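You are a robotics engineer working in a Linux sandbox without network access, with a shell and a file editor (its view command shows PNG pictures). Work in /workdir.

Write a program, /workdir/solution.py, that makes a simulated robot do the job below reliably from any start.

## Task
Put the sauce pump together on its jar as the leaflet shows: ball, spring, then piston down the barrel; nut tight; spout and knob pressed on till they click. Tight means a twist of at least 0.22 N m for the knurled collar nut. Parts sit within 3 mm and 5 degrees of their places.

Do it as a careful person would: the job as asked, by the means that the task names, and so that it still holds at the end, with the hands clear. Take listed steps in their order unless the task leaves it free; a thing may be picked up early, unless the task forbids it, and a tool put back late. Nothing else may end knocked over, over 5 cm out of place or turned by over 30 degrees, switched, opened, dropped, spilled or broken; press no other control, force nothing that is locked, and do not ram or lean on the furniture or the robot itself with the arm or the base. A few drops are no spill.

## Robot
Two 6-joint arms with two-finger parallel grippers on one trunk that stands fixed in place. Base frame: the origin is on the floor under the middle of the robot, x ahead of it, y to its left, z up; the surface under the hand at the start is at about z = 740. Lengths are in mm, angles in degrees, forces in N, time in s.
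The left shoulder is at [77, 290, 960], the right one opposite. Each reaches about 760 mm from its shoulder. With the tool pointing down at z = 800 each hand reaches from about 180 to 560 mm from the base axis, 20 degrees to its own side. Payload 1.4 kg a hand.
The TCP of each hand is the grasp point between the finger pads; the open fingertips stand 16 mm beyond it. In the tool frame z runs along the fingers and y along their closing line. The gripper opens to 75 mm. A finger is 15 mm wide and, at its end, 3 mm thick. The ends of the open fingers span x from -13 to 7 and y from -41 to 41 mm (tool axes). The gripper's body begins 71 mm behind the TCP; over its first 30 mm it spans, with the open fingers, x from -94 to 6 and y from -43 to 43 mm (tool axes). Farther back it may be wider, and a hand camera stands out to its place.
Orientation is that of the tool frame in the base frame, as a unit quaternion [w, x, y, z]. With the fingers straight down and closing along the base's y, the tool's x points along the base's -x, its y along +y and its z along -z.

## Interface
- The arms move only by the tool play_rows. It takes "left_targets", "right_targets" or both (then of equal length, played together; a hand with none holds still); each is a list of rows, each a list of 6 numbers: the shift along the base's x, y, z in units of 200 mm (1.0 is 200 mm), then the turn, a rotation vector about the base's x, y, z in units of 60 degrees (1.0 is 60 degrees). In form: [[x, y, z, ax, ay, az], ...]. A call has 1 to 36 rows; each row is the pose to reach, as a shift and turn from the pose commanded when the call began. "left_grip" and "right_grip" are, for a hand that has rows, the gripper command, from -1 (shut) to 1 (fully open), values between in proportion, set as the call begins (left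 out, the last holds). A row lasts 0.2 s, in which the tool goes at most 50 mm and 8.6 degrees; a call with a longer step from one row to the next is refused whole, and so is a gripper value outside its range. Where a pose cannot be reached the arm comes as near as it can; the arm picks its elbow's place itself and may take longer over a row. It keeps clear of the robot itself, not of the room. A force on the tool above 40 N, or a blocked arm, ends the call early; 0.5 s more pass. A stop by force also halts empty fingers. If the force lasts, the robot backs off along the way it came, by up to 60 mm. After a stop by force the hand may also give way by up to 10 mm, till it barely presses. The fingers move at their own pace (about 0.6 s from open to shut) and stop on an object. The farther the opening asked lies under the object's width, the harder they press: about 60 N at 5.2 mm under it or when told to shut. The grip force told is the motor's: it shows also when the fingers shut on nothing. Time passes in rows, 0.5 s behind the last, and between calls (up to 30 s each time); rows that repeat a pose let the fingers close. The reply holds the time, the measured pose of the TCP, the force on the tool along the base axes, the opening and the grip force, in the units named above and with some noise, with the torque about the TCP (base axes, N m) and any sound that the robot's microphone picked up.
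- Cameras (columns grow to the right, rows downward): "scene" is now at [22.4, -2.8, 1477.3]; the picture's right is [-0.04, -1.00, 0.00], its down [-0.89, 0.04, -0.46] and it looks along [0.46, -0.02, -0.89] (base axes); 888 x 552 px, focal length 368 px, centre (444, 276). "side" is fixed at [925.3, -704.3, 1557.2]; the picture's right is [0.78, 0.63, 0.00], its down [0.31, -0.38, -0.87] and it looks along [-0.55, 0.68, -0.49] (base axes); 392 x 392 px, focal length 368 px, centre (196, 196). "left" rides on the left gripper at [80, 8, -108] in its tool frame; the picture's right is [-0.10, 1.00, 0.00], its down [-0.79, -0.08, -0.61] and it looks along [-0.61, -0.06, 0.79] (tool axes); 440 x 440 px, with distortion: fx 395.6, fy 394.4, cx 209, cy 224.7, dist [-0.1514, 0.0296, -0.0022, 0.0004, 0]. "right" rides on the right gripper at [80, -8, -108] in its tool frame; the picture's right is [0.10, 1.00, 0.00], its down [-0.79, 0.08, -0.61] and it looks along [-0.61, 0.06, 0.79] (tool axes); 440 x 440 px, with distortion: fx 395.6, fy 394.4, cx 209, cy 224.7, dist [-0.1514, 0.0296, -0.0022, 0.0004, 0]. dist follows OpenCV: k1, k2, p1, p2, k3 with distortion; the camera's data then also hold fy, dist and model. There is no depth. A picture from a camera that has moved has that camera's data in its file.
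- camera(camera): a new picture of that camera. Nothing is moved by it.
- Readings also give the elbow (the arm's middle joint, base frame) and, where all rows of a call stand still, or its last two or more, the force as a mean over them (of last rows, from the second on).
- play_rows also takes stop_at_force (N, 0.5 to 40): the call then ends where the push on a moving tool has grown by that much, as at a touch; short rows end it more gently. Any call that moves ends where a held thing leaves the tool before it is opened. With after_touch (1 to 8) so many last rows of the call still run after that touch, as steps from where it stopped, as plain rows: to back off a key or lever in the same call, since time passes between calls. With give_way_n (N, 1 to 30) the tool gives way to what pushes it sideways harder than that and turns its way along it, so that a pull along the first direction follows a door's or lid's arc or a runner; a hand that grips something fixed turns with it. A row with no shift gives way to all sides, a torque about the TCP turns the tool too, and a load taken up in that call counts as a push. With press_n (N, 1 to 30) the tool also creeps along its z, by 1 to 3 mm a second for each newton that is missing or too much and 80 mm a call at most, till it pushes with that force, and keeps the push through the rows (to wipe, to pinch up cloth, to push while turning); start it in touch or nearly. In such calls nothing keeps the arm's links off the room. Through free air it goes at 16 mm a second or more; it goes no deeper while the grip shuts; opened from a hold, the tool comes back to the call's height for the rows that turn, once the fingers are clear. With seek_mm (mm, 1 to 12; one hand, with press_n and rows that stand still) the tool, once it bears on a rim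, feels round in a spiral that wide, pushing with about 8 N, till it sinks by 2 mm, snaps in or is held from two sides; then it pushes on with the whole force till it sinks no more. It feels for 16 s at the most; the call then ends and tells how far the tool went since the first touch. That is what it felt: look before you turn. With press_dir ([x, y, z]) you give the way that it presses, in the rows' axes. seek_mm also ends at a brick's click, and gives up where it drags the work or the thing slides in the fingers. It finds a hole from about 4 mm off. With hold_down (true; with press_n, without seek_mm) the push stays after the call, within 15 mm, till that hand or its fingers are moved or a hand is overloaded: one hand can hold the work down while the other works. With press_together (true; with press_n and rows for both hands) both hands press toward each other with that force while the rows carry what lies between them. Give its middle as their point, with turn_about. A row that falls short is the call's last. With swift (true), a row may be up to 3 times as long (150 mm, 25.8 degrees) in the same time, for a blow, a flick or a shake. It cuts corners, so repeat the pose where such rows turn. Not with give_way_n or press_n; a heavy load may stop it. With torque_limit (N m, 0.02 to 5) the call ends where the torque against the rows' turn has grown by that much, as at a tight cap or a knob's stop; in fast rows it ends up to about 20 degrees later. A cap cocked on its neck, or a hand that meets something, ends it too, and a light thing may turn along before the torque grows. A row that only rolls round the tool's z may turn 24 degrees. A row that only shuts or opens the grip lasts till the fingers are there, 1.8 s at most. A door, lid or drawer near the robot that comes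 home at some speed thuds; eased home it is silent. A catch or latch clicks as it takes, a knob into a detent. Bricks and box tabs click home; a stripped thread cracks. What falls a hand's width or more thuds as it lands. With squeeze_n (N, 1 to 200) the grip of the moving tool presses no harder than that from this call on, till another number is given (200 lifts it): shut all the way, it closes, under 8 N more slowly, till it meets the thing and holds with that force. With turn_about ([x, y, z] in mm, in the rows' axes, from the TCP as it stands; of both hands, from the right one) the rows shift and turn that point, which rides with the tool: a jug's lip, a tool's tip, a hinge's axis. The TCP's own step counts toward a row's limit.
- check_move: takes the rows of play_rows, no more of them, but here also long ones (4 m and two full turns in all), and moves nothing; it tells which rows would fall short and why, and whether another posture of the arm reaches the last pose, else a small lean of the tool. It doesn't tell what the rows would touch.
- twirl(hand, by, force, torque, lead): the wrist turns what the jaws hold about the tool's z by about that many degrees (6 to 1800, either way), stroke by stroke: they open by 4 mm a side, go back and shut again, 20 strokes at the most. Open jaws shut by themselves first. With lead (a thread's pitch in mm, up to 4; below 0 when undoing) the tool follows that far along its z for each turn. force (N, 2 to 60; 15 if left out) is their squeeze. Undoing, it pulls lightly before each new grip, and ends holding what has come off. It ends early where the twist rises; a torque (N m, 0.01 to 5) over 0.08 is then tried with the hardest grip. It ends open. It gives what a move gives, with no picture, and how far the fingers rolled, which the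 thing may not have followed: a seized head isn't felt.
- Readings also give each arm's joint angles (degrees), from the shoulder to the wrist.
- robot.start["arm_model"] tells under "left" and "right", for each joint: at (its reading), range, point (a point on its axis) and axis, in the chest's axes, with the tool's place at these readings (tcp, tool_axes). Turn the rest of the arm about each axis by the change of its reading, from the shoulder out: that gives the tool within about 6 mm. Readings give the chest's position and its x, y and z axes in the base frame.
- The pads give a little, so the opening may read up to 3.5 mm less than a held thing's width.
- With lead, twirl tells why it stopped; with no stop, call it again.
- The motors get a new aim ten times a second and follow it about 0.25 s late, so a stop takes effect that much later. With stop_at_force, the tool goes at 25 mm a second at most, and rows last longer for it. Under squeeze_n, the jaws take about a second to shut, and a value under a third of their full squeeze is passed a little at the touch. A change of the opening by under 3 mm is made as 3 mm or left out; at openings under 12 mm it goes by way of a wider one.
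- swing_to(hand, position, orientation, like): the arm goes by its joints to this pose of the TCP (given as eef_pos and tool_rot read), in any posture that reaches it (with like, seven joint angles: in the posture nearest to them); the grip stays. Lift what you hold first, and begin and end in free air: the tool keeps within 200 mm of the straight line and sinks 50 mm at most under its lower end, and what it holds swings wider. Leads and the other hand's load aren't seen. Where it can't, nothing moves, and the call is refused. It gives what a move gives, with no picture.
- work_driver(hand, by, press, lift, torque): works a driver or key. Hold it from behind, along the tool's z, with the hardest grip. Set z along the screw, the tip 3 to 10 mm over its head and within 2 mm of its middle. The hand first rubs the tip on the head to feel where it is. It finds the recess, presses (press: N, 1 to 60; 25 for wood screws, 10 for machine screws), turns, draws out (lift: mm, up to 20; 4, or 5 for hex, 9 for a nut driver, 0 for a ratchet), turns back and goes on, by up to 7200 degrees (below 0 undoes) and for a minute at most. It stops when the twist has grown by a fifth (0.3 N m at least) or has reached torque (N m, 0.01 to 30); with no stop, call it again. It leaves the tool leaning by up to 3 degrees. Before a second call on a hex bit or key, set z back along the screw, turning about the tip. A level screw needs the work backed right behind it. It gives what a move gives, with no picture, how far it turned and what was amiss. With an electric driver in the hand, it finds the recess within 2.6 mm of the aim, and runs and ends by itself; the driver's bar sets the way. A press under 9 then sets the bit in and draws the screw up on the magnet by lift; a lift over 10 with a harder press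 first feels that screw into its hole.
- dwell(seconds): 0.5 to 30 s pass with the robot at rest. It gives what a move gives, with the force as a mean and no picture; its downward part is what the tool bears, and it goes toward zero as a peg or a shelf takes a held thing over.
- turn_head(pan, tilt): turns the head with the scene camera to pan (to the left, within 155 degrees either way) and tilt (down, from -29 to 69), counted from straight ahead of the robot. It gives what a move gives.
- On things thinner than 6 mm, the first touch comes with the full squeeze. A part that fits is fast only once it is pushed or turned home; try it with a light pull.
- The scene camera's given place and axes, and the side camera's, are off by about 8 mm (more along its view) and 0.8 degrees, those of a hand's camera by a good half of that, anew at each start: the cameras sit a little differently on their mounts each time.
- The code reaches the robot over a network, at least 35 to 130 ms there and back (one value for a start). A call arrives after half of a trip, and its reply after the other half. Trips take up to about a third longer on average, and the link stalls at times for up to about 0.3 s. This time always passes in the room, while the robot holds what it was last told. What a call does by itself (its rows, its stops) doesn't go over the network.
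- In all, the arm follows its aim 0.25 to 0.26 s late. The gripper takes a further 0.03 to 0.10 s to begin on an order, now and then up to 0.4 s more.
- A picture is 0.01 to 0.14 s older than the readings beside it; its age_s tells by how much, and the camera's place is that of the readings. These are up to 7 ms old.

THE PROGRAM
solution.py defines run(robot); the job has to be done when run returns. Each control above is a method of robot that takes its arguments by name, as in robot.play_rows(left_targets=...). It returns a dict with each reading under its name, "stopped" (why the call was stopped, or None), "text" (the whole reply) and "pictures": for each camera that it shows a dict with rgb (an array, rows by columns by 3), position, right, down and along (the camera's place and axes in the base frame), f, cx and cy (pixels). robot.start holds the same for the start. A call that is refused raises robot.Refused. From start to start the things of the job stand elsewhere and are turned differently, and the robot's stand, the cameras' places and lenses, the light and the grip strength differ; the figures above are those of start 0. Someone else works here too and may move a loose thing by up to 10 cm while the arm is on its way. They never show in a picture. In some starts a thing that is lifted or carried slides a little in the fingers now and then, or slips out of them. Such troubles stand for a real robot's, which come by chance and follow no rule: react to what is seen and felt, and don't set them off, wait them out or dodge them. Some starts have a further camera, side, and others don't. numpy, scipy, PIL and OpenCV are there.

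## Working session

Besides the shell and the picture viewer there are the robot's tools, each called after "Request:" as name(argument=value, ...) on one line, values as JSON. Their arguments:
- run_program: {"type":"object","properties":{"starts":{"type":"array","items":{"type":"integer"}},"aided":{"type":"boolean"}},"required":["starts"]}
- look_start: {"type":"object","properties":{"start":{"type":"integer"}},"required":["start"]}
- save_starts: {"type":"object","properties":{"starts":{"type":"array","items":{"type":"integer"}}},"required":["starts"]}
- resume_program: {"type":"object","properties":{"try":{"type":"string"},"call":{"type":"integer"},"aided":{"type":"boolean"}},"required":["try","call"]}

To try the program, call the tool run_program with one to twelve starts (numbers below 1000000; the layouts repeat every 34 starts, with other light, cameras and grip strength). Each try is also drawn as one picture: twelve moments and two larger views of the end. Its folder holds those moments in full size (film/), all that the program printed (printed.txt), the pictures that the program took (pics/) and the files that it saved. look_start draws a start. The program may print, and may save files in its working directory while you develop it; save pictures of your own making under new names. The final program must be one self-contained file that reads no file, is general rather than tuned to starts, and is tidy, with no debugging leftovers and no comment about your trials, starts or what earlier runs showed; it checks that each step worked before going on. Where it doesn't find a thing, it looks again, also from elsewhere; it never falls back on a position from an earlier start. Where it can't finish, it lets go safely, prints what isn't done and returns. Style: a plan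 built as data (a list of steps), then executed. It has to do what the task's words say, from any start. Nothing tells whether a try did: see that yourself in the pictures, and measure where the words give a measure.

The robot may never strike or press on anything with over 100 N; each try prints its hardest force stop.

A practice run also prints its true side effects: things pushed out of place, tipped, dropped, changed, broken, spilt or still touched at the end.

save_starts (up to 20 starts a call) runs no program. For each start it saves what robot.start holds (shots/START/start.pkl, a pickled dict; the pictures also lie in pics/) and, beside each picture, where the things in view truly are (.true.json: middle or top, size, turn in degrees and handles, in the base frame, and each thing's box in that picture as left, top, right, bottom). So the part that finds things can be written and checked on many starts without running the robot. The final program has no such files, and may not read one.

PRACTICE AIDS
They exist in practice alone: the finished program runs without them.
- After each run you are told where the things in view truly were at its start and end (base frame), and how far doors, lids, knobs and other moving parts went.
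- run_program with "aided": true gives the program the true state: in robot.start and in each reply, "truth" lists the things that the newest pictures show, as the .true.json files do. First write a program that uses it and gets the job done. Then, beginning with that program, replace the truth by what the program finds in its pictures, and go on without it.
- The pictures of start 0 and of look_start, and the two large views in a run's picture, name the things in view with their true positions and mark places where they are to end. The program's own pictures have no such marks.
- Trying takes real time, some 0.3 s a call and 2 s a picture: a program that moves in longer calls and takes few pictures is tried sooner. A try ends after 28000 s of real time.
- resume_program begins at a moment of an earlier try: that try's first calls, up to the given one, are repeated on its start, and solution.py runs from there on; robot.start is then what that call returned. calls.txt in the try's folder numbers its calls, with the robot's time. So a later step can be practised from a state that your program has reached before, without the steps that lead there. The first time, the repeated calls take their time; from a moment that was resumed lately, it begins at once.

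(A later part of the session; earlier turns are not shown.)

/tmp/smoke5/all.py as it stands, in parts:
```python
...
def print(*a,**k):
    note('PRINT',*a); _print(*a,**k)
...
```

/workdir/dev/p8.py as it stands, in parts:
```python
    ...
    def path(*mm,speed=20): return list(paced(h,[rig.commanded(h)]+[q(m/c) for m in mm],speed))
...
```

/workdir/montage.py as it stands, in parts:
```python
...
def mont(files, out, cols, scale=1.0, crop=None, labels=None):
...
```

View /workdir/runs/050_start406/film.png

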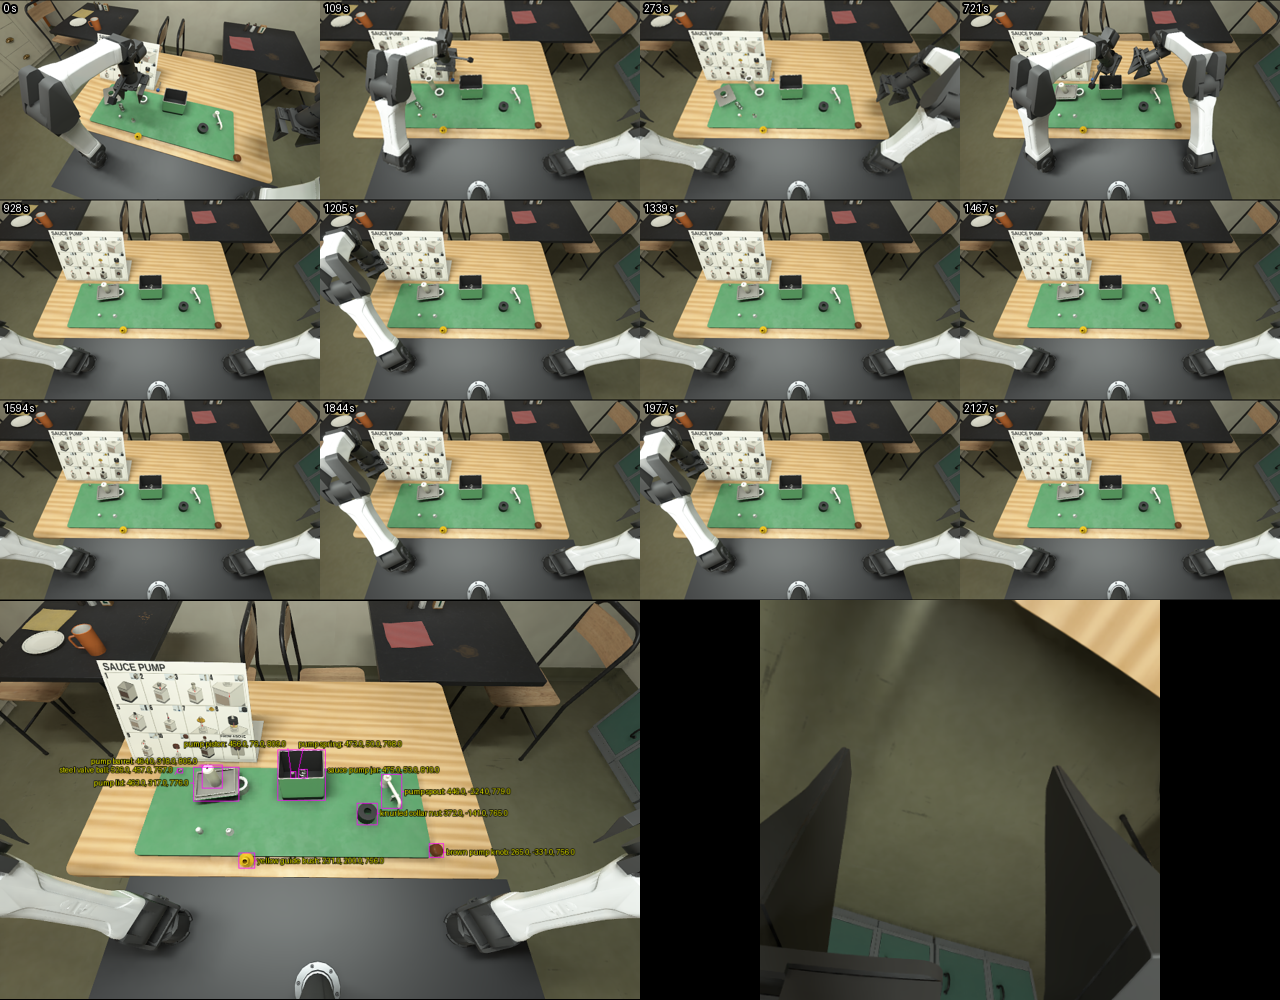

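```bash
cd /workdir && cp solution.py v/final_run050.py && ls runs/050_start406/pics/*.png | wc -l && sed -n 95,260p runs/050_start406/calls.txt | cut -c1-150
```

```text
351
95 218.7 s camera
96 224.3 s check_move
97 226.1 s play_rows
98 226.1 s camera
99 233.8 s check_move
100 235.7 s play_rows
101 235.8 s camera
102 242.5 s check_move
103 244.2 s play_rows
104 244.3 s camera
105 255.8 s check_move
106 259.1 s play_rows
107 259.2 s check_move
108 262.2 s play_rows
109 262.3 s camera
110 272.6 s check_move
111 274.5 s play_rows
112 274.6 s camera
113 283.9 s check_move
114 286.5 s play_rows
115 286.6 s camera
116 295.0 s check_move
117 299.6 s play_rows
118 300.5 s play_rows
119 300.6 s check_move
120 305.2 s play_rows
121 306.2 s play_rows
122 306.2 s camera
123 312.8 s check_move
124 314.5 s play_rows
125 314.6 s camera
126 320.8 s check_move
127 322.5 s play_rows
128 322.6 s camera
129 326.7 s check_move
130 328.5 s play_rows
131 328.5 s camera
132 340.1 s check_move
133 343.8 s play_rows
134 343.9 s check_move
135 348.5 s play_rows
136 349.7 s play_rows
137 349.7 s camera
138 360.1 s check_move
139 361.9 s play_rows
140 361.9 s camera
141 380.1 s check_move
142 382.1 s play_rows
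143 382.1 s camera
144 387.0 s check_move
145 391.5 s play_rows
146 393.5 s play_rows
147 393.6 s check_move
148 398.2 s play_rows
149 400.1 s play_rows
150 400.2 s camera
151 414.1 s check_move
152 415.8 s play_rows
153 415.9 s camera
154 427.3 s check_move
155 430.8 s play_rows
156 430.9 s camera
157 431.6 s camera
158 434.2 s check_move
159 437.5 s play_rows
160 438.8 s play_rows
161 439.8 s play_rows
162 439.8 s camera
163 441.5 s play_rows
164 441.6 s camera
165 444.8 s play_rows
166 447.4 s play_rows
167 450.0 s play_rows
168 452.5 s play_rows
169 454.0 s play_rows
170 455.8 s play_rows
171 455.8 s camera
172 457.5 s check_move
173 459.0 s play_rows
174 463.6 s play_rows
175 464.6 s check_move
176 469.1 s play_rows
177 470.5 s play_rows
178 470.6 s camera
179 471.6 s camera
180 475.1 s play_rows
181 477.7 s play_rows
182 480.2 s play_rows
183 482.8 s play_rows
184 485.4 s play_rows
185 485.4 s camera
186 486.5 s camera
187 488.9 s play_rows
188 490.6 s play_rows
189 491.6 s play_rows
190 493.2 s play_rows
191 493.2 s camera
192 494.0 s camera
193 494.6 s camera
194 498.0 s check_move
195 499.4 s play_rows
196 501.8 s play_rows
197 502.7 s play_rows
198 502.8 s camera
199 504.6 s play_rows
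200 504.6 s camera
201 508.0 s play_rows
202 509.5 s play_rows
203 511.2 s play_rows
204 511.3 s camera
205 512.0 s check_move
206 516.8 s play_rows
207 517.7 s play_rows
208 517.8 s check_move
209 519.0 s play_rows
210 521.4 s play_rows
211 521.5 s check_move
212 525.9 s play_rows
213 526.0 s camera
214 526.6 s camera
215 530.5 s play_rows
216 533.1 s play_rows
217 535.7 s play_rows
218 538.2 s play_rows
219 540.8 s play_rows
220 540.8 s camera
221 541.4 s camera
222 544.6 s play_rows
223 547.2 s play_rows
224 549.7 s play_rows
225 552.3 s play_rows
226 554.9 s play_rows
227 554.9 s camera
228 555.4 s camera
229 558.6 s play_rows
230 561.1 s play_rows
231 563.7 s play_rows
232 566.3 s play_rows
233 566.3 s camera
234 566.9 s camera
235 569.3 s play_rows
236 571.9 s play_rows
237 573.8 s play_rows
238 575.4 s play_rows
239 577.1 s play_rows
240 578.9 s play_rows
241 580.7 s play_rows
242 581.6 s play_rows
243 583.2 s play_rows
244 583.3 s camera
245 583.6 s camera
246 584.2 s camera
247 585.5 s check_move
248 589.8 s play_rows
249 590.0 s check_move
250 591.2 s play_rows
251 593.9 s play_rows
252 594.9 s play_rows
253 594.9 s camera
254 596.7 s play_rows
255 596.8 s camera
256 600.1 s play_rows
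257 602.5 s play_rows
258 604.3 s play_rows
259 604.3 s camera
260 605.0 s check_move
```

```bash
cd /workdir && cat montage.py | head -30; ls runs/050_start406/pics/*.png | xargs -n1 basename | sort -n | head -100 | tr '\n' ' '; grep camera runs/050_start406/calls.txt | head -100 | awk '{printf "%s ",$1}'
```

```text
import sys
from PIL import Image, ImageDraw
def mont(files, out, cols, scale=1.0, crop=None, labels=None):
    ims=[]
    for i,f in enumerate(files):
        im=Image.open(f).convert('RGB') if isinstance(f,str) else Image.fromarray(f)
        if crop: im=im.crop(crop)
        if scale!=1: im=im.resize((int(im.width*scale),int(im.height*scale)),Image.LANCZOS)
        d=ImageDraw.Draw(im); d.text((3,3),str(labels[i]) if labels else (f[-28:] if isinstance(f,str) else str(i)),fill=(255,255,0))
        ims.append(im)
    w=max(i.width for i in ims);h=max(i.height for i in ims)
    rows=(len(ims)+cols-1)//cols
    M=Image.new('RGB',(w*cols,h*rows))
    for k,im in enumerate(ims): M.paste(im,((k%cols)*w,(k//cols)*h))
    M.save(out)
000_left.png 000_right.png 000_scene.png 000_side.png 007_scene.png 011_left.png 015_left.png 023_right.png 026_right.png 030_right.png 034_right.png 037_right.png 045_left.png 049_left.png 053_left.png 059_left.png 065_left.png 069_left.png 073_left.png 077_left.png 081_scene.png 085_left.png 086_left.png 094_left.png 097_left.png 105_right.png 109_right.png 114_right.png 121_left.png 125_left.png 128_left.png 132_left.png 138_right.png 142_right.png 145_right.png 153_left.png 157_left.png 160_left.png 163_left.png 170_right.png 174_right.png 178_right.png 186_left.png 189_left.png 193_left.png 194_scene.png 199_left.png 201_left.png 209_left.png 216_left.png 217_right.png 224_left.png 225_right.png 230_left.png 231_right.png 232_scene.png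 237_left.png 239_left.png 243_left.png 253_left.png 254_right.png 260_left.png 261_right.png 268_left.png 269_right.png 274_left.png 275_right.png 286_left.png 287_right.png 288_scene.png 295_left.png 297_left.png 301_left.png 307_left.png 308_right.png 315_left.png 316_right.png 321_left.png 322_right.png 327_scene.png 331_left.png 333_left.png 339_left.png 347_left.png 348_right.png 355_left.png 356_right.png 362_left.png 363_right.png 371_left.png 372_scene.png 379_left.png 381_left.png 390_left.png 397_left.png 403_left.png 410_left.png 411_scene.png 415_left.png 417_left.png 6 9 12 18 21 24 27 30 36 39 43 47 52 55 58 61 64 67 68 73 76 82 85 89 95 98 101 104 109 112 115 122 125 128 131 137 140 143 150 153 156 157 162 164 171 178 179 185 186 191 192 193 198 200 204 213 214 220 221 227 228 233 234 244 245 246 253 255 259 265 266 272 273 278 279 284 288 290 296 304 305 311 312 318 319 326 327 334 336 344 351 357 363 364 368 370 378 385 386 391 
```

```bash
cd /workdir && python3 - <<'EOF'
import glob,os
from montage import mont
fs=[f for f in sorted(glob.glob('runs/050_start406/pics/*.png'),key=lambda f:int(os.path.basename(f).split('_')[0])) if 194<=int(os.path.basename(f).split('_')[0])<=301]
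from PIL import Image
import numpy as np
ims=[]
for f in fs:
    im=Image.open(f).convert('RGB')
    if 'scene' in f: im=im.crop((200,100,540,440)).resize((440,440))
    ims.append(np.array(im))
mont(ims,'v/m1.png',6,0.6,labels=[os.path.basename(f) for f in fs])
print(len(fs))
EOF
```

```text
28
```

View /workdir/v/m1.png

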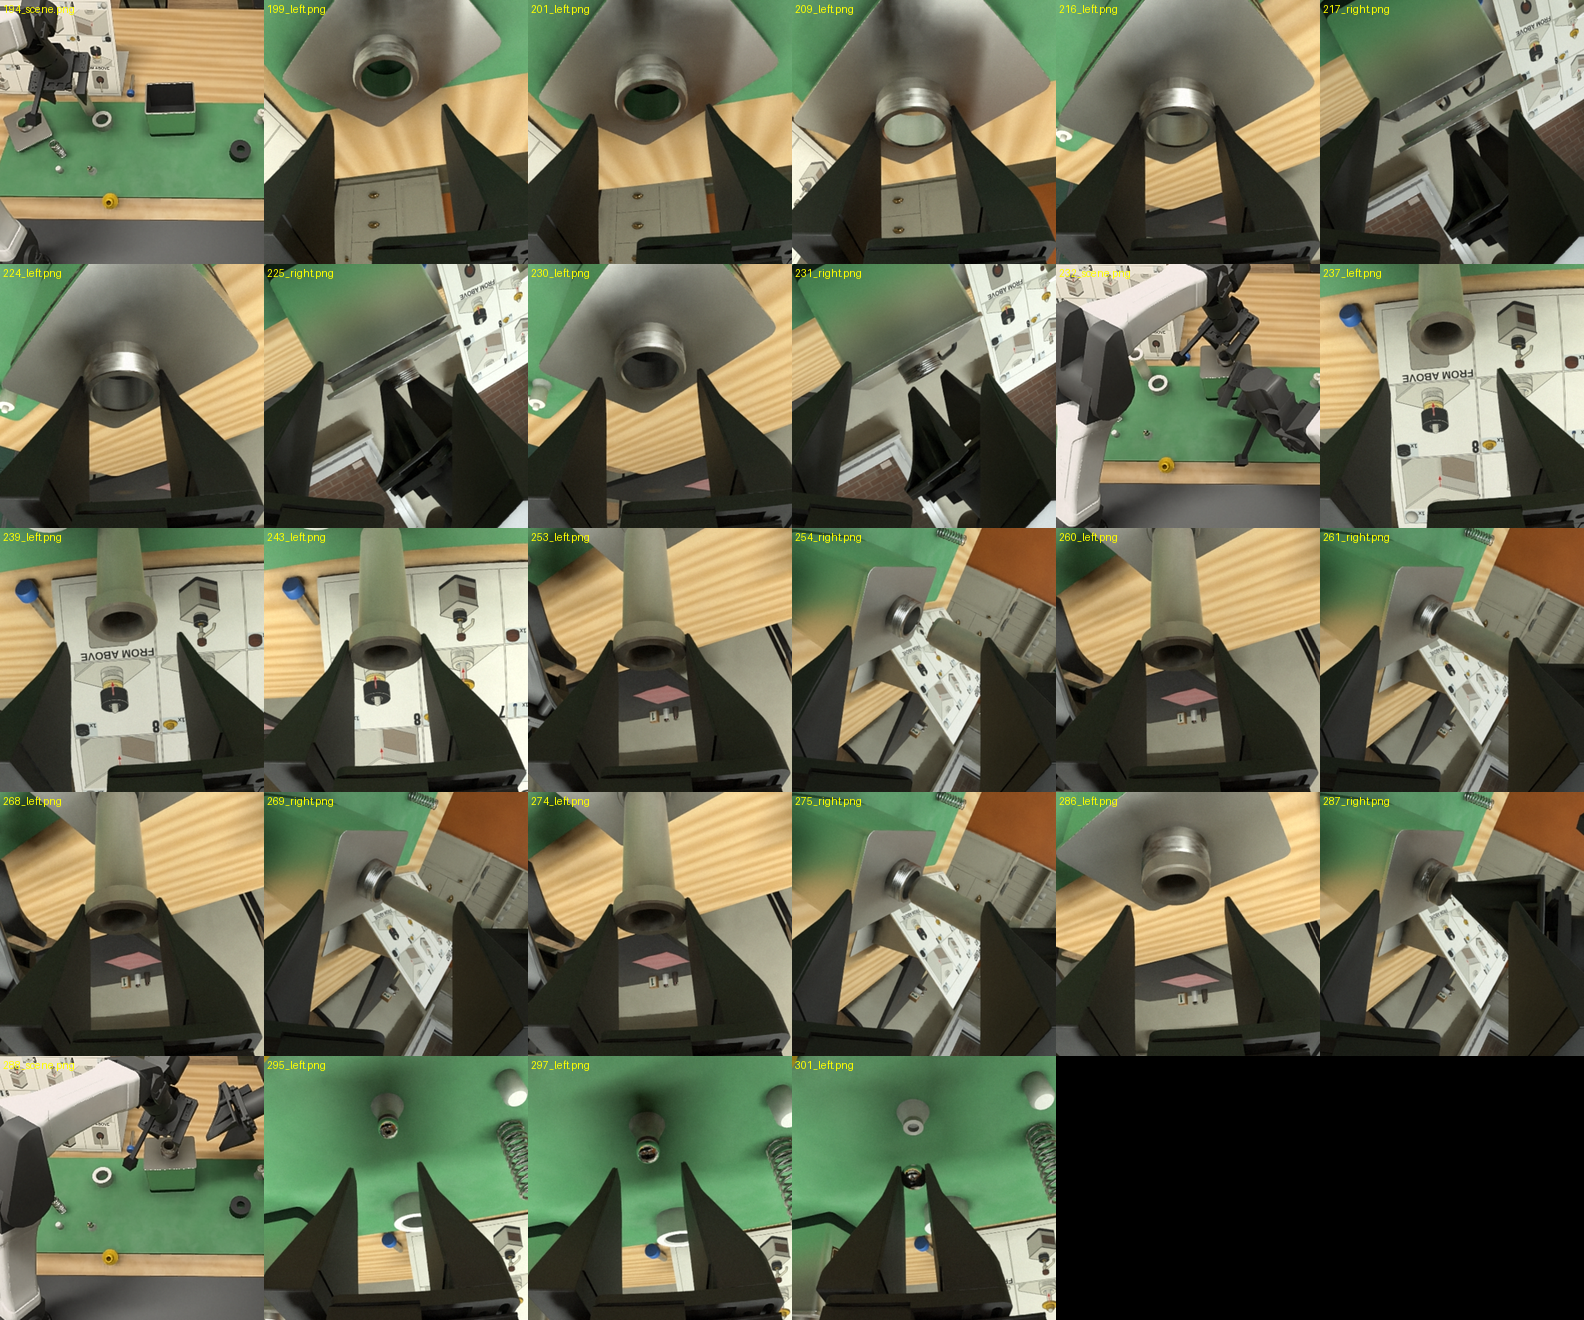

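```bash
cd /workdir && python3 - <<'EOF'
import glob,os
from montage import mont
fs=[f for f in sorted(glob.glob('runs/050_start406/pics/*.png'),key=lambda f:int(os.path.basename(f).split('_')[0])) if 307<=int(os.path.basename(f).split('_')[0])<=415]
from PIL import Image
import numpy as np
ims=[]
for f in fs:
    im=Image.open(f).convert('RGB')
    if 'scene' in f: im=im.crop((200,100,540,440)).resize((440,440))
    ims.append(np.array(im))
mont(ims,'v/m1.png',6,0.6,labels=[os.path.basename(f) for f in fs])
print(len(fs))
EOF
```

```text
26
```

View /workdir/v/m1.png

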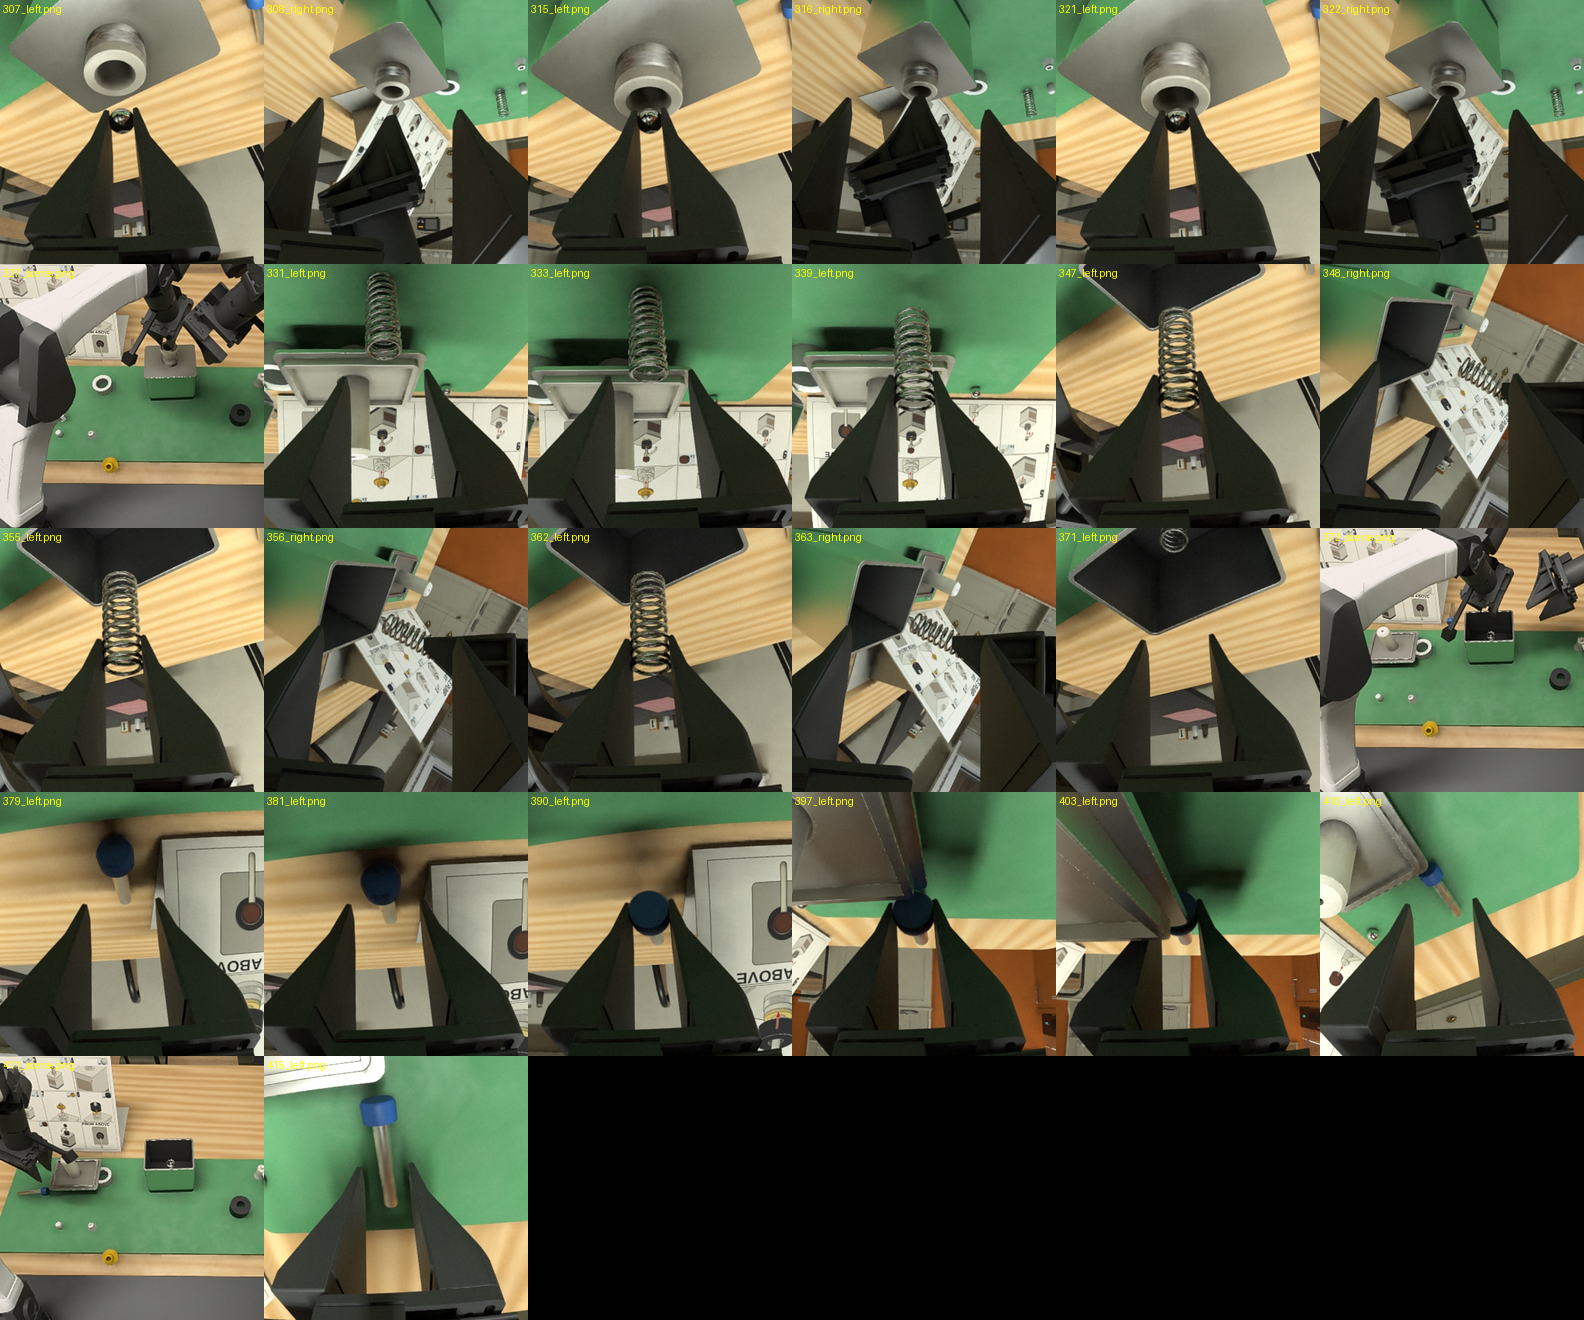

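```bash
cd /workdir && python3 - <<'EOF'
from montage import mont
from PIL import Image
import numpy as np
d='runs/050_start406/pics/'
ims=[np.array(Image.open(d+'288_scene.png').convert('RGB').crop((370,160,470,260)).resize((500,500),Image.BICUBIC)),
np.array(Image.open(d+'327_scene.png').convert('RGB').crop((370,160,470,260)).resize((500,500),Image.BICUBIC)),
np.array(Image.open(d+'322_right.png').convert('RGB').crop((140,80,290,230)).resize((500,500),Image.BICUBIC))]
mont(ims,'v/m1.png',3,1,labels=['288','327','322'])
EOF
sed -n 275,296p runs/050_start406/calls.txt; ls runs/050_start406 runs/050_start406/film
```

```text
275 633.8 s play_rows
276 636.3 s play_rows
277 638.9 s play_rows
278 638.9 s camera
279 639.3 s camera
280 641.7 s play_rows
281 643.1 s play_rows
282 644.2 s play_rows
283 645.8 s play_rows
284 645.8 s camera
285 647.1 s check_move
286 649.9 s play_rows
287 650.8 s play_rows
288 650.9 s camera
289 652.9 s play_rows
290 652.9 s camera
291 656.3 s play_rows
292 658.9 s play_rows
293 661.4 s play_rows
294 663.8 s play_rows
295 665.5 s play_rows
296 665.6 s camera
runs/050_start406:
calls.txt
film
film.png
pics
printed.txt
solution.py

runs/050_start406/film:
00_0s.png
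01_109s.png
02_273s.png
03_721s.png
04_928s.png
05_1205s.png
06_1339s.png
07_1467s.png
08_1594s.png
09_1844s.png
10_1977s.png
11_2127s.png
```

View /workdir/v/m1.png

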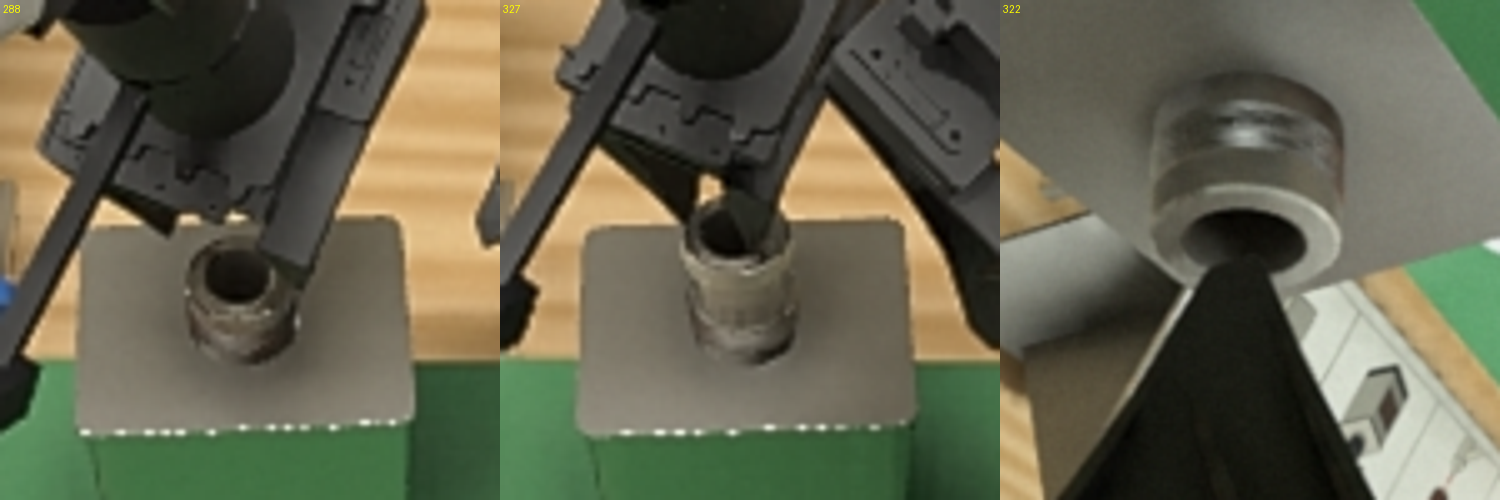

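```bash
cd /workdir && for d in runs/04[028]_start* runs/037_start*; do [ -f $d/log.txt ] && awk -v d=$(basename $d) '/#### STEP 3/{f=1} /#### STEP 4/{f=0} f&&/== ball/{g=$0} f&&/ entry /{e=$0} f&&/ down /{e=e" DOWN"} END{sub(/.*== ball/,"",g); sub(/.*entry/,"",e); print d, substr(g,1,32), substr(e,1,100)}' $d/log.txt; done | cut -c1-150 | head -48; cat src/f_rig.py
```

```text
040_start238  right 1.4 lean 28.0 w 15 to bar  [  0.5   0.1 104.2  -0.1   0.2  11.9] [-1.2 -0.7 -0.7] drop 105.5
040_start239  left 1.05 lean 20.0 w 15 to bar  [ -0.    0.1 105.7  -0.   -0.1  12.1] [ 0.1  0.7 -0.2] drop 105.5
040_start240  right 4.63 lean 52.0 w 15 to ba  [  0.6   0.3 104.2  -0.4   0.4  83.9] [ 0.5 -0.5  0.8] drop 104.0
040_start248  left 0.82 lean 10.0 w 15 to bar  [ -0.4  -1.  105.4   0.4   0.    0.1] [-1.4  1.5 -0.1] drop 105.5
040_start253  left 0.49 lean 0.0 w 15 to barr  [ -0.7  -0.5 103.2   0.4   0.2  96. ] [-1.7  0.4 -0.1] drop 104.0
040_start263  left 0.86 lean 10.0 w 15 to bar  [  0.2   0.3 104.8   0.2  -0.3 -23.9] [ 0.4  0.1 -0.5] drop 105.5
040_start267  left 0.63 lean 0.0 w 15 to barr  [   0.1    0.5  105.2    0.2    0.1 -156. ] [-0.9  0.8 -0.2] drop 105.5
040_start269  left 1.48 lean 10.0 w 15 to bar  [  0.4   0.1 104.1   0.2  -0.1   0.3] [ 0.7 -1.3  1.2] drop 104.0
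042_start306  right 3.27 lean 15.0 w 15 to ba  [  0.2  -1.8 103.5   0.2   0.8  48.1] [-6.6 -7.3 -1.7] drop 104.0
042_start307  left 2.25 lean 28.0 w 15 to bar  [ -0.9  -1.  104.8   0.4   0.   35.7] [ 1.5 -0.2  0.9] drop 105.5
042_start308  left 0.25 lean 0.0 w 15 to barr  [ -0.5  -0.7 102.4   0.6   0.5  48. ] [-0.2  0.8  0.1] drop 104.0
042_start309  left 1.5 lean 10.0 w 15 to barr  [ -0.7   0.3 100.7   0.7  -0.3  12.1] [-0.2 -0.2 -0.8] drop 104.0
042_start310  left 0.48 lean 0.0 w 15 to barr  [  -0.5    0.3  103.1    0.5   -0.5 -120. ] [ 3.  -0.9 -0.2] drop 104.0
042_start316  left 0.82 lean 10.0 w 15 to bar  [  0.1  -0.6 105.2   0.    0.    0.1] [-0.2  0.1  0.7] drop 105.5
042_start318  left 1.05 lean 20.0 w 15 to bar  [ -0.2   1.2 105.2   0.2  -0.2  12. ] [-2.1  2.3 -0.7] drop 105.5
042_start320  right 1.05 lean 20.0 w 15 to ba  [ -0.3  -0.5 106.    0.    0.2  24.2] [-0.7  0.4  0.6] drop 105.5
042_start323  
042_start325  right 1.18 lean 20.0 w 15 to ba  DOWN DOWN DOWN DOWN DOWN DOWN DOWN DOWN DOWN DOWN
042_start327  left 0.36 lean 0.0 w 15 to barr  [ -1.   -0.1 101.9   1.2   0.1 -48.2] [1.5 0.1 0.6] drop 104.0
042_start330  right 1.09 lean 20.0 w 15 to ba  [ -0.8  -0.1 105.6  -0.2   0.1  24.1] [-2.6  0.4 -1. ] drop 107.0
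048_start341  left 2.12 lean 28.0 w 15 to bar  [  0.6   0.2 104.8   0.3  -0.1   0.3] [ 3.8 -2.4  0.7] drop 107.0
048_start345  right 1.7 lean 0.0 w 15 to barr  [   0.3   -0.6  104.     0.     0.2 -168.1] [3.5 3.3 2. ] drop 105.5
048_start349  left 0.59 lean 0.0 w 15 to barr  [  0.7  -0.1 105.    0.2  -0.1  96.1] [-1.6 -0.1  0.3] drop 105.5
048_start351  left 0.86 lean 10.0 w 15 to bar  DOWN DOWN DOWN DOWN DOWN DOWN DOWN DOWN DOWN DOWN
048_start358  right 0.99 lean 0.0 w 15 to bar  [ -0.   -0.  105.1   0.1  -0.   71.9] [-0.6  0.3 -0.6] drop 105.5
048_start360  left 0.66 lean 0.0 w 15 to barr  [  0.1   0.4 104.7   0.1  -0.3 -24.1] [-1.9  1.4 -0.2] drop 105.5
048_start362  left 1.33 lean 20.0 w 15 to bar  [  -0.1   -0.6  105.    -0.1   -0.1 -179.7] [-1.7  0.9 -0.9] drop 105.5
048_start366  left 1.46 lean 0.0 w 15 to barr  [ -0.9   0.2 101.8   0.9  -0.5 -72.1] [-1.2  1.4 -0.3] drop 104.0
048_start369  left 1.21 lean 0.0 w 15 to barr  [ -0.8   0.6 106.    0.3  -0.1 108. ] [-1.   0.1  0.6] drop 104.0 DOWN
048_start371  left 0.83 lean 10.0 w 15 to bar  [  0.   -0.9 105.9  -0.1  -0.2 -84.1] [-1.1 -0.8  0.5] drop 105.5
048_start375  left 2.23 lean 10.0 w 15 to bar  [  0.6  -0.3 105.9   0.    0.  -24.2] [ 2.2 -0.2  1.3] drop 105.5
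048_start379  right 2.64 lean 15.0 w 15 to ba  [  0.5  -0.5 104.4   0.1   0.3  48.3] [ 0.  -1.2  0.3] drop 104.0
# ---------------------------------------------------------------- moving the arms

ROW_UNITS = np.array([200.0] * 3 + [60.0] * 3)
# Shaking the joints by this much, ever less, frees them from their friction.
SHAKE = 0.85 * np.array([1, 1, -1, 1, 1, 1])
JOINT_STIFFNESS = np.array([80.0, 80, 80, 10, 10, 10])  # N m per radian
OTHER = {"left": "right", "right": "left"}


def paced(hand, path, speed):
    """Rows along a path of motor angles, at most speed mm each, gentle at both ends."""
    dense = np.vstack([np.linspace(a, b, 16, endpoint=False) for a, b in zip(path, path[1:])] + [path[-1]])
    T = forward(hand, dense)
    steps = difference(T[1:], T[:-1])
    cost = np.max([norm(steps[:, :3]), 5.8 * norm(steps[:, 3:]), 4.0 * np.abs(np.diff(dense, axis=0)).max(1)], 0)
    run = np.r_[0, np.cumsum(cost + 1e-6)]
    count = int(run[-1] / speed + 2.5) if run[-1] > speed / 2 else 1
    pace = np.minimum(np.minimum(np.arange(count) + 1, count - np.arange(count)), 3)
    marks = np.cumsum(pace) / pace.sum() * run[-1]
    return np.stack([np.interp(marks, run, column) for column in dense.T], -1)


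class Rig:
    """The robot's controls, with the poses last commanded and the estimate kept up to date."""

    def __init__(self, robot):
        self.robot, self.reply = robot, dict(robot.start)
        self.belief = Belief(robot.start)
        self.aim = {hand: reading_pose(robot.start, hand) for hand in BASES}
        self.adrift = set()  # hands whose command is only roughly known since a stop
        self.opening = {hand: OPEN for hand in BASES}  # before the fingers were last shut
        self.sounds = []

    def gap(self, hand):
        return float(self.reply[hand + "_finger_gap"])

    def force(self, hand):
        return np.array(self.reply[hand + "_ft_force"], float)

    def twist(self, hand):
        return float(self.reply[hand + "_moment"][2])

    def squeeze(self, hand):
        return float(self.reply[hand + "_finger_force"])

    def heard(self, *words):
        """Whether one of these sounds was picked up since the list of sounds was last cleared."""
        return any(word in sound for sound in self.sounds for word in words)

    def commanded(self, hand):
        return solve(hand, self.aim[hand])[0]

    def ask(self, control, **arguments):
        """Calls one of the robot's controls, and keeps what its microphone has picked up."""
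        try:
            reply = getattr(self.robot, control)(**arguments)
        except self.robot.Refused as refusal:
            raise Failed(f"{control} was refused: {refusal}") from None
        self.sounds += [line for line in reply["text"].splitlines() if "heard" in line]
        return reply

    def take(self, reply):
        self.reply.update(reply)
        for hand in BASES:
            self.belief.follow(hand, reading_pose(reply, hand))

    def rows(self, hand, motors):
        rows = difference(forward(hand, motors), self.aim[hand])
        for before, turn in zip(rows[:, 3:], rows[1:, 3:]):
            if norm(turn - before) > 180:
                turn -= 360 * unit(turn)
        return {hand + "_targets": (rows / ROW_UNITS).tolist()}

    def allows(self, hand, motors):
        """Whether the robot's own check passes these rows."""
        some = np.unique(np.linspace(0, len(motors) - 1, 36).astype(int))
        return "fall short" not in self.ask("check_move", **self.rows(hand, motors[some]))["text"]

    def play(self, hand, motors, grip=None, **options):
        """Plays rows of motor angles, and fails if they are stopped."""
        if grip is not None:
            self.opening[hand] = grip or self.opening[hand]
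            options[hand + "_grip"] = float(np.clip(2 * grip / OPEN - 1, -1, 1))
        for first in range(0, len(motors), 20):
            part = np.asarray(motors[first:first + 20])
            reply = self.ask("play_rows", **self.rows(hand, part), **options)
            self.take(reply)
            stop = reply["stopped"] or ("out of reach" if "out of reach" in reply["text"] else None)
            if stop:
                self.aim[hand] = reading_pose(reply, hand)
                self.adrift.add(hand)
                raise Failed(f"the {hand} arm was stopped: {stop}")
            self.aim[hand] = forward(hand, part[-1])

    def go(self, hand, path, speed=42, hold=1, **options):
        """Follows a path of motor angles."""
        rows = paced(hand, [self.commanded(hand), *path], speed)
        self.play(hand, [*rows] + [rows[-1]] * hold, **options)

    def line(self, hand, T, start=None):
        """Motor angles along the straight way to the tool pose T."""
        start = self.belief.arm_at(hand, self.commanded(hand))[2] if start is None else start
        delta = difference(T, start)
        shares = np.linspace(0, 1, int(norm(delta[:3]) / 12) + 2)[1:]
        motors, room = self.belief.motors_for(hand, np.array([nudged(start, t * delta) for t in shares]))
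        if room.min() < -1:
            raise Failed(f"the {hand} arm does not reach")
        return motors

    def rise(self, hand, height, speed=14, **options):
        """Goes up, as far as the arm reaches."""
        T = self.belief.tool(hand)
        heights = np.linspace(0, height, 9)[1:]
        path = []
        for h in heights:
            motors, room = self.belief.motors_for(hand, raised(T, h))
            if room < 0:
                break
            path.append(motors)
        if path:
            self.go(hand, path, speed, **options)

    @staticmethod
    def shake(motors, size=1.0):
        return [motors + share * SHAKE for share in [*np.linspace(size, 0, 9) * (-1) ** np.arange(9), 0]]

    def settle(self, hand, T, within=0.6, point=(0.0, 0.0, 0.0), by_way_of=None):
        """Brings the tool, in free air, to T, and its point (tool frame) exactly so."""
        aim = T
        for _ in range(5):
            path, speed = (self.line(hand, aim), 25) if by_way_of is None else (by_way_of, 42)
            rows, by_way_of = paced(hand, [self.commanded(hand), *path], speed), None
            self.play(hand, [*rows[:-1], *self.shake(rows[-1])])
            self.belief.links[hand] = self.belief.motors[hand]
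            if hand in self.adrift:
                self.adrift.remove(hand)
                self.aim[hand] = reading_pose(self.reply, hand)
            miss = difference(self.belief.tool(hand) @ pose(p=point), T @ pose(p=point))
            if norm(miss[:3] * [1, 1, 0.6]) < within and norm(miss[3:]) < 0.7:
                return
            aim = shifted(aim, -0.5 * np.clip(miss[:3], -3, 3))

    def set_gap(self, hand, gap, squeeze=None):
        options = {} if squeeze is None else {"squeeze_n": squeeze}
        self.play(hand, [self.commanded(hand)], grip=gap, **options)

    def pushing(self, hand, motors, point, force):
        """The motor angles that make the soft arm, held at these, exert a force at a point."""
        points, axes, _ = self.belief.arm_at(hand, motors)
        torques = np.cross(axes, (point - points) / 1000) @ force
        return motors + torques / JOINT_STIFFNESS / RAD
```

```bash
cd /workdir && cat src/h_eyes.py && cat dev/lib.py && grep -n "class Fit" -A14 src/d_vision.py
```

```text
# ---------------------------------------------------------------- looking

# Things in the order in which they are matched: the plainest first.
TRACKED = ["jar", "lid", "board", "nut", "ring", "barrel", "bush", "spout", "piston", "knob",
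           "tee", "peg", "spring", "ball", "leaflet"]


def bar(a, b, radius):
    """Corners of a square bar from a to b."""
    return carry(pose(turn_onto(UP, unit(b - a)), a), box((-radius, -radius, -radius),
                                                          (radius, radius, norm(b - a) + radius)))


def fit_noise(shape, T):
    """What no fit can be sure of: most of all its distance, which follows from its size."""
    centre = place_of(T, shape.middle)
    along = np.r_[centre * 0.3 / min(shape.size, shape.width, 80), 0, 0, 0]
    return FIT_NOISE * max(1, centre[2] / 200) ** 2 + np.outer(along, along)


class Eyes:
    """Takes pictures and matches the things in them to the estimate."""

    def __init__(self, rig, space):
        self.rig, self.space, self.belief = rig, space, rig.belief
        self.sure = set()  # the things that have been made sure of
        self.gains, self.picture = {}, None
        self.finger_fits = {hand: 0 for hand in BASES}

    def turn_head(self, pan, tilt):
        self.rig.take(self.rig.ask("turn_head", pan=pan, tilt=tilt))
        self.belief.forget("scene")

    def shoot(self, camera):
        data = self.rig.ask("camera", camera=camera)["pictures"][camera]
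        picture = Picture(camera, data, self.gains.get(camera))
        self.gains[camera] = picture.gain
        if camera in BASES:
            self.belief.follow(camera, camera_pose(data) @ inverse(self.belief.nominal_mount[camera]))
            self.fit_fingers(picture)
        elif camera not in self.belief.value:
            T = camera_pose(data)
            axes = in_axes(T[:3, :3])
            self.belief.put(camera, T, axes @ spread_of(6, 12, 0.7, 0.7) @ axes.T)
        self.mask_robot(picture)
        self.picture = picture
        return picture

    def fit_fingers(self, picture):
        hand = picture.camera
        if self.rig.gap(hand) > 20 and not self.space.load(hand) and self.finger_fits[hand] < 8:
            fit = self.match(picture, hand + " fingers", Fingers(self.rig.gap(hand)), ())
            self.finger_fits[hand] += fit is not None and fit.accepted

    def mask_robot(self, picture):
        into_camera = inverse(self.belief.where(picture.camera))
        for hand in BASES:
            points, axes, T = self.belief.arm_at(hand, self.belief.links[hand])
            pieces = [carry(T, piece) for piece in gripper_pieces(self.rig.gap(hand))]
            if hand == picture.camera:
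                pieces = pieces[:6]
            else:
                bones = skeleton(points, axes)
                pieces += [bar(a, b, 38) for a, b in zip(bones, bones[1:])]
            for piece in pieces:
                picture.block(carry(into_camera, piece), 3)
        if picture.camera not in BASES:
            picture.block(carry(into_camera, box((-50, -450, 700), (146, 450, 868))), 4)

    def hiders(self, name, camera):
        """The other things that may stand before this one, in the camera's frame."""
        into_camera = inverse(self.belief.where(camera))
        return [(SHAPES[other], into_camera @ self.belief.where(other)) for other in self.space.things()
                if other not in (name, "board")] + [(TRUNK, into_camera)] * (camera in BASES)

    def match(self, picture, key, shape, others, least=0.55):
        """Fits one thing and, if the fit is good, takes it into the estimate."""
        expected, H = self.belief.relative(key, picture.camera)
        noise = fit_noise(shape, expected) + LOOSE_FIT.get(key, 0.0)
        fit = fit_shape(picture, shape, expected, H @ self.belief.P @ H.T + noise, others)
        if fit is not None and fit.matched > least and fit.surprise < 28:
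            self.belief.update(H, difference(fit.T, expected), fit.information, noise)
            fit.accepted = True
        return fit

    def in_sight(self, picture, name):
        """What share of a thing's outline the picture should show."""
        shape = SHAPES[name]
        T = inverse(self.belief.where(picture.camera)) @ self.belief.where(name)
        centre = place_of(T, shape.middle)
        half = picture.size / 2 / picture.focal
        if centre[2] < 30 or np.any(np.abs(centre[:2]) > 1.1 * half * centre[2] + shape.radius):
            return 0.0
        if shape.radius * picture.focal[0] / centre[2] < 4.5:
            return 0.0
        view = View(picture, shape, T, self.hiders(name, picture.camera))
        return view.share() if len(view.rows) >= 10 else 0.0

    def track(self, picture, names, least=0.55):
        """The fits of those of the things that the picture shows well enough."""
        fits = {}
        for name in names:
            if name in self.belief.value and self.in_sight(picture, name) > LEAST_SHARE.get(name, 0.25):
                fit = self.match(picture, name, SHAPES[name], self.hiders(name, picture.camera), least)
                if fit is not None:
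                    fits[name] = fit
        return fits

    def agreement(self, picture, name):
        """What share of a thing's edges can be matched; the estimate stays as it is."""
        fit = self.track(picture, [name], np.inf).get(name)
        return fit.matched if fit else 0.0

    @staticmethod
    def sees(fits, name):
        return name in fits and fits[name].accepted

    def look(self, camera, without=None):
        """Takes a picture and matches the things made sure of."""
        return self.track(self.shoot(camera), [name for name in TRACKED if name in self.sure - {without}])

    def hidden(self, name, places):
        """For places of a camera, how many of a thing's two ends and middle are behind something."""
        points = carry(self.belief.where(name), np.outer([0.2, 1, 1.8], SHAPES[name].middle))
        lines = points[:, None] + unit(places[:, None] - points)[:, :, None] * np.arange(16, 230, 12)[:, None]
        gaps = TRUNK.distance(lines).min(-1) - 8
        for shape, X, _ in self.space.obstacles(without=(name, "board"))[1:]:
            gaps = np.minimum(gaps, shape.distance(carry(inverse(X), lines)).min(-1))
        return ramp(gaps, 14, 2).sum(-1)

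    def viewpoints(self, hand, point, near, far, radius=40.0, other_arm=None, apart=None, pitch=45.0,
                   floor=0.0, whole=None):
        """Motor angles, best first, from which a hand's camera sees what is round a point.

        other_arm lists postures of the other arm to keep clear of; the view should cross the
        direction apart, look down by about pitch and show all of the thing named whole;
        the tool stays above floor.
        """
        belief, space = self.belief, self.space
        mount = belief.value[hand]
        turns = np.array(list(itertools.product(
            heading(point - BASES[hand]) + np.arange(-90, 91, 15), (-20, 0, 15, 30, 45, 60),
            (0, -40, 40, -80, 80), np.linspace(near, far, 5))))
        R = about(2, turns[:, 0]) @ about(1, -turns[:, 1]) @ about(2, turns[:, 2]) @ DOWN
        ray = mount[:3, :3] @ unit([0.0, -0.16, 1.0])
        T = pose(R, point - (R @ (mount[:3, 3] + turns[:, 3:] * ray)[..., None])[..., 0])
        motors, room = belief.motors_for(hand, T)
        sight = R @ ray
        cost = ((turns[:, 3] - near) / 60 + np.abs(90 - angle_between(sight, -UP) - pitch) / 25
                + np.maximum(10 - room, 0) / 5 + np.abs(motors - belief.motors[hand]).sum(1) / 250)
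        if apart is not None:
            cost += 2 * np.abs(unit(sight[:, :2]) @ unit(apart[:2])) ** 2
        order = np.flatnonzero((room > 3) & (T[:, 2, 3] > floor))
        if whole and len(order):
            cost[order] += 2 * self.hidden(whole, point - sight[order] * turns[order, 3:])
        order = order[np.argsort(cost[order])]
        arms = [o for q in other_arm or [None] for o in space.arm_obstacles(OTHER[hand], q)]
        obstacles, clouds = space.obstacles(hand) + arms, gripper_clouds(OPEN) + space.load(hand)
        for some in np.array_split(order, len(order) // 40 + 1):
            some = some[space.clearance(hand, motors[some], clouds, obstacles) > 16] if len(some) else some
            for i in some:
                line = point - np.outer(np.arange(radius + 10, turns[i, 3], 8), sight[i])
                if min(shape.distance(carry(inverse(X), line)).min()
                       for shape, X, _ in [*obstacles, (TRUNK, pose(), 0.0)]) > 9:
                    yield motors[i]


LEAST_SHARE = {"board": 0.06, "jar": 0.2, "leaflet": 0.4, "piston": 0.1, "barrel": 0.12, "lid": 0.2}
# How much less than their edges some things' fits are to be trusted.
LOOSE_FIT = {"ball": spread_of(1.5, 3, 0.1, 0.1), "spring": spread_of(0.35, 0.8, 0.5, 0.5),
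             "piston": spread_of(0.15, 0.4, 0.35, 0.35),
             "leaflet": spread_of(4, 4, 1, 1), "board": spread_of(0.4, 0.4, 0.1, 0.1)}


import glob,pickle,sys,time
sys.path.insert(0,'/workdir')
_src=''.join(open(f).read() for f in sorted(glob.glob('/workdir/src/*.py')))
open('/tmp/all_src.py','w').write(_src)
exec(compile(_src,'/tmp/all_src.py','exec'))
from tr import truth
from montage import mont
np.set_printoptions(precision=2,suppress=True,linewidth=170)
def tpose(n,t):
    """pose of an upright thing from truth"""
    c=np.array(t['centre'],float); y=t['yaw']
    if n=='spout':
        R=about(2,y-90.); return pose(R,[*(c-R@[42,0,0])[:2],762.6])
    if n=='board': return pose(about(2,y+90.),[c[0],c[1],750])
    if n=='leaflet':
        R=about(2,y+90.); return pose(R,[*(c-R@[95,0,0])[:2],740])
    return pose(about(2,y-90. if n in('jar','lid') else 0.),[c[0],c[1],t['foot_top_z'][0]])
def overlay(pic,items,scale=3,crop=None,gamma=.75):
    im=cv2.resize((255*(pic.rgb/255)**gamma).astype(np.uint8),None,fx=scale,fy=scale,interpolation=cv2.INTER_CUBIC)
    b=cv2.resize((pic.clear<9e3).astype(np.uint8),None,fx=scale,fy=scale,interpolation=cv2.INTER_NEAREST); im[(b>0)&(cv2.erode(b,np.ones((3,3)))==0)]=(0,255,255)
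    for view,col in items:
        if len(view.rows)==0: continue
        P_,uv,_=view.lines(view.T)
        for u in uv[pic.shows(uv,P_[:,2])]: cv2.circle(im,tuple(np.rint((u+.5)*scale-.5).astype(int).tolist()),1,col,-1)
    if crop is not None:
        (u,v),r=crop; im=cv2.getRectSubPix(im,(int(2*r*scale),)*2,((u+.5)*scale,(v+.5)*scale))
    return im if pic.camera=='scene' else np.ascontiguousarray(im[::-1,::-1])
257:class Fit:
258-    T: np.ndarray            # the pose found, in the camera's frame
259-    information: np.ndarray  # what the edges tell about a nudge to it
260-    matched: float           # share of the edges in sight that were found
261-    colour: float
262-    surprise: float          # squared Mahalanobis distance from the expected pose
263-    share: float
264-    accepted: bool = False
265-
266-    @property
267-    def merit(self):
268-        return self.matched + 0.6 * self.colour - 0.006 * self.surprise
269-
270-
271-def refine(view, T, expected, spread, widths):
```

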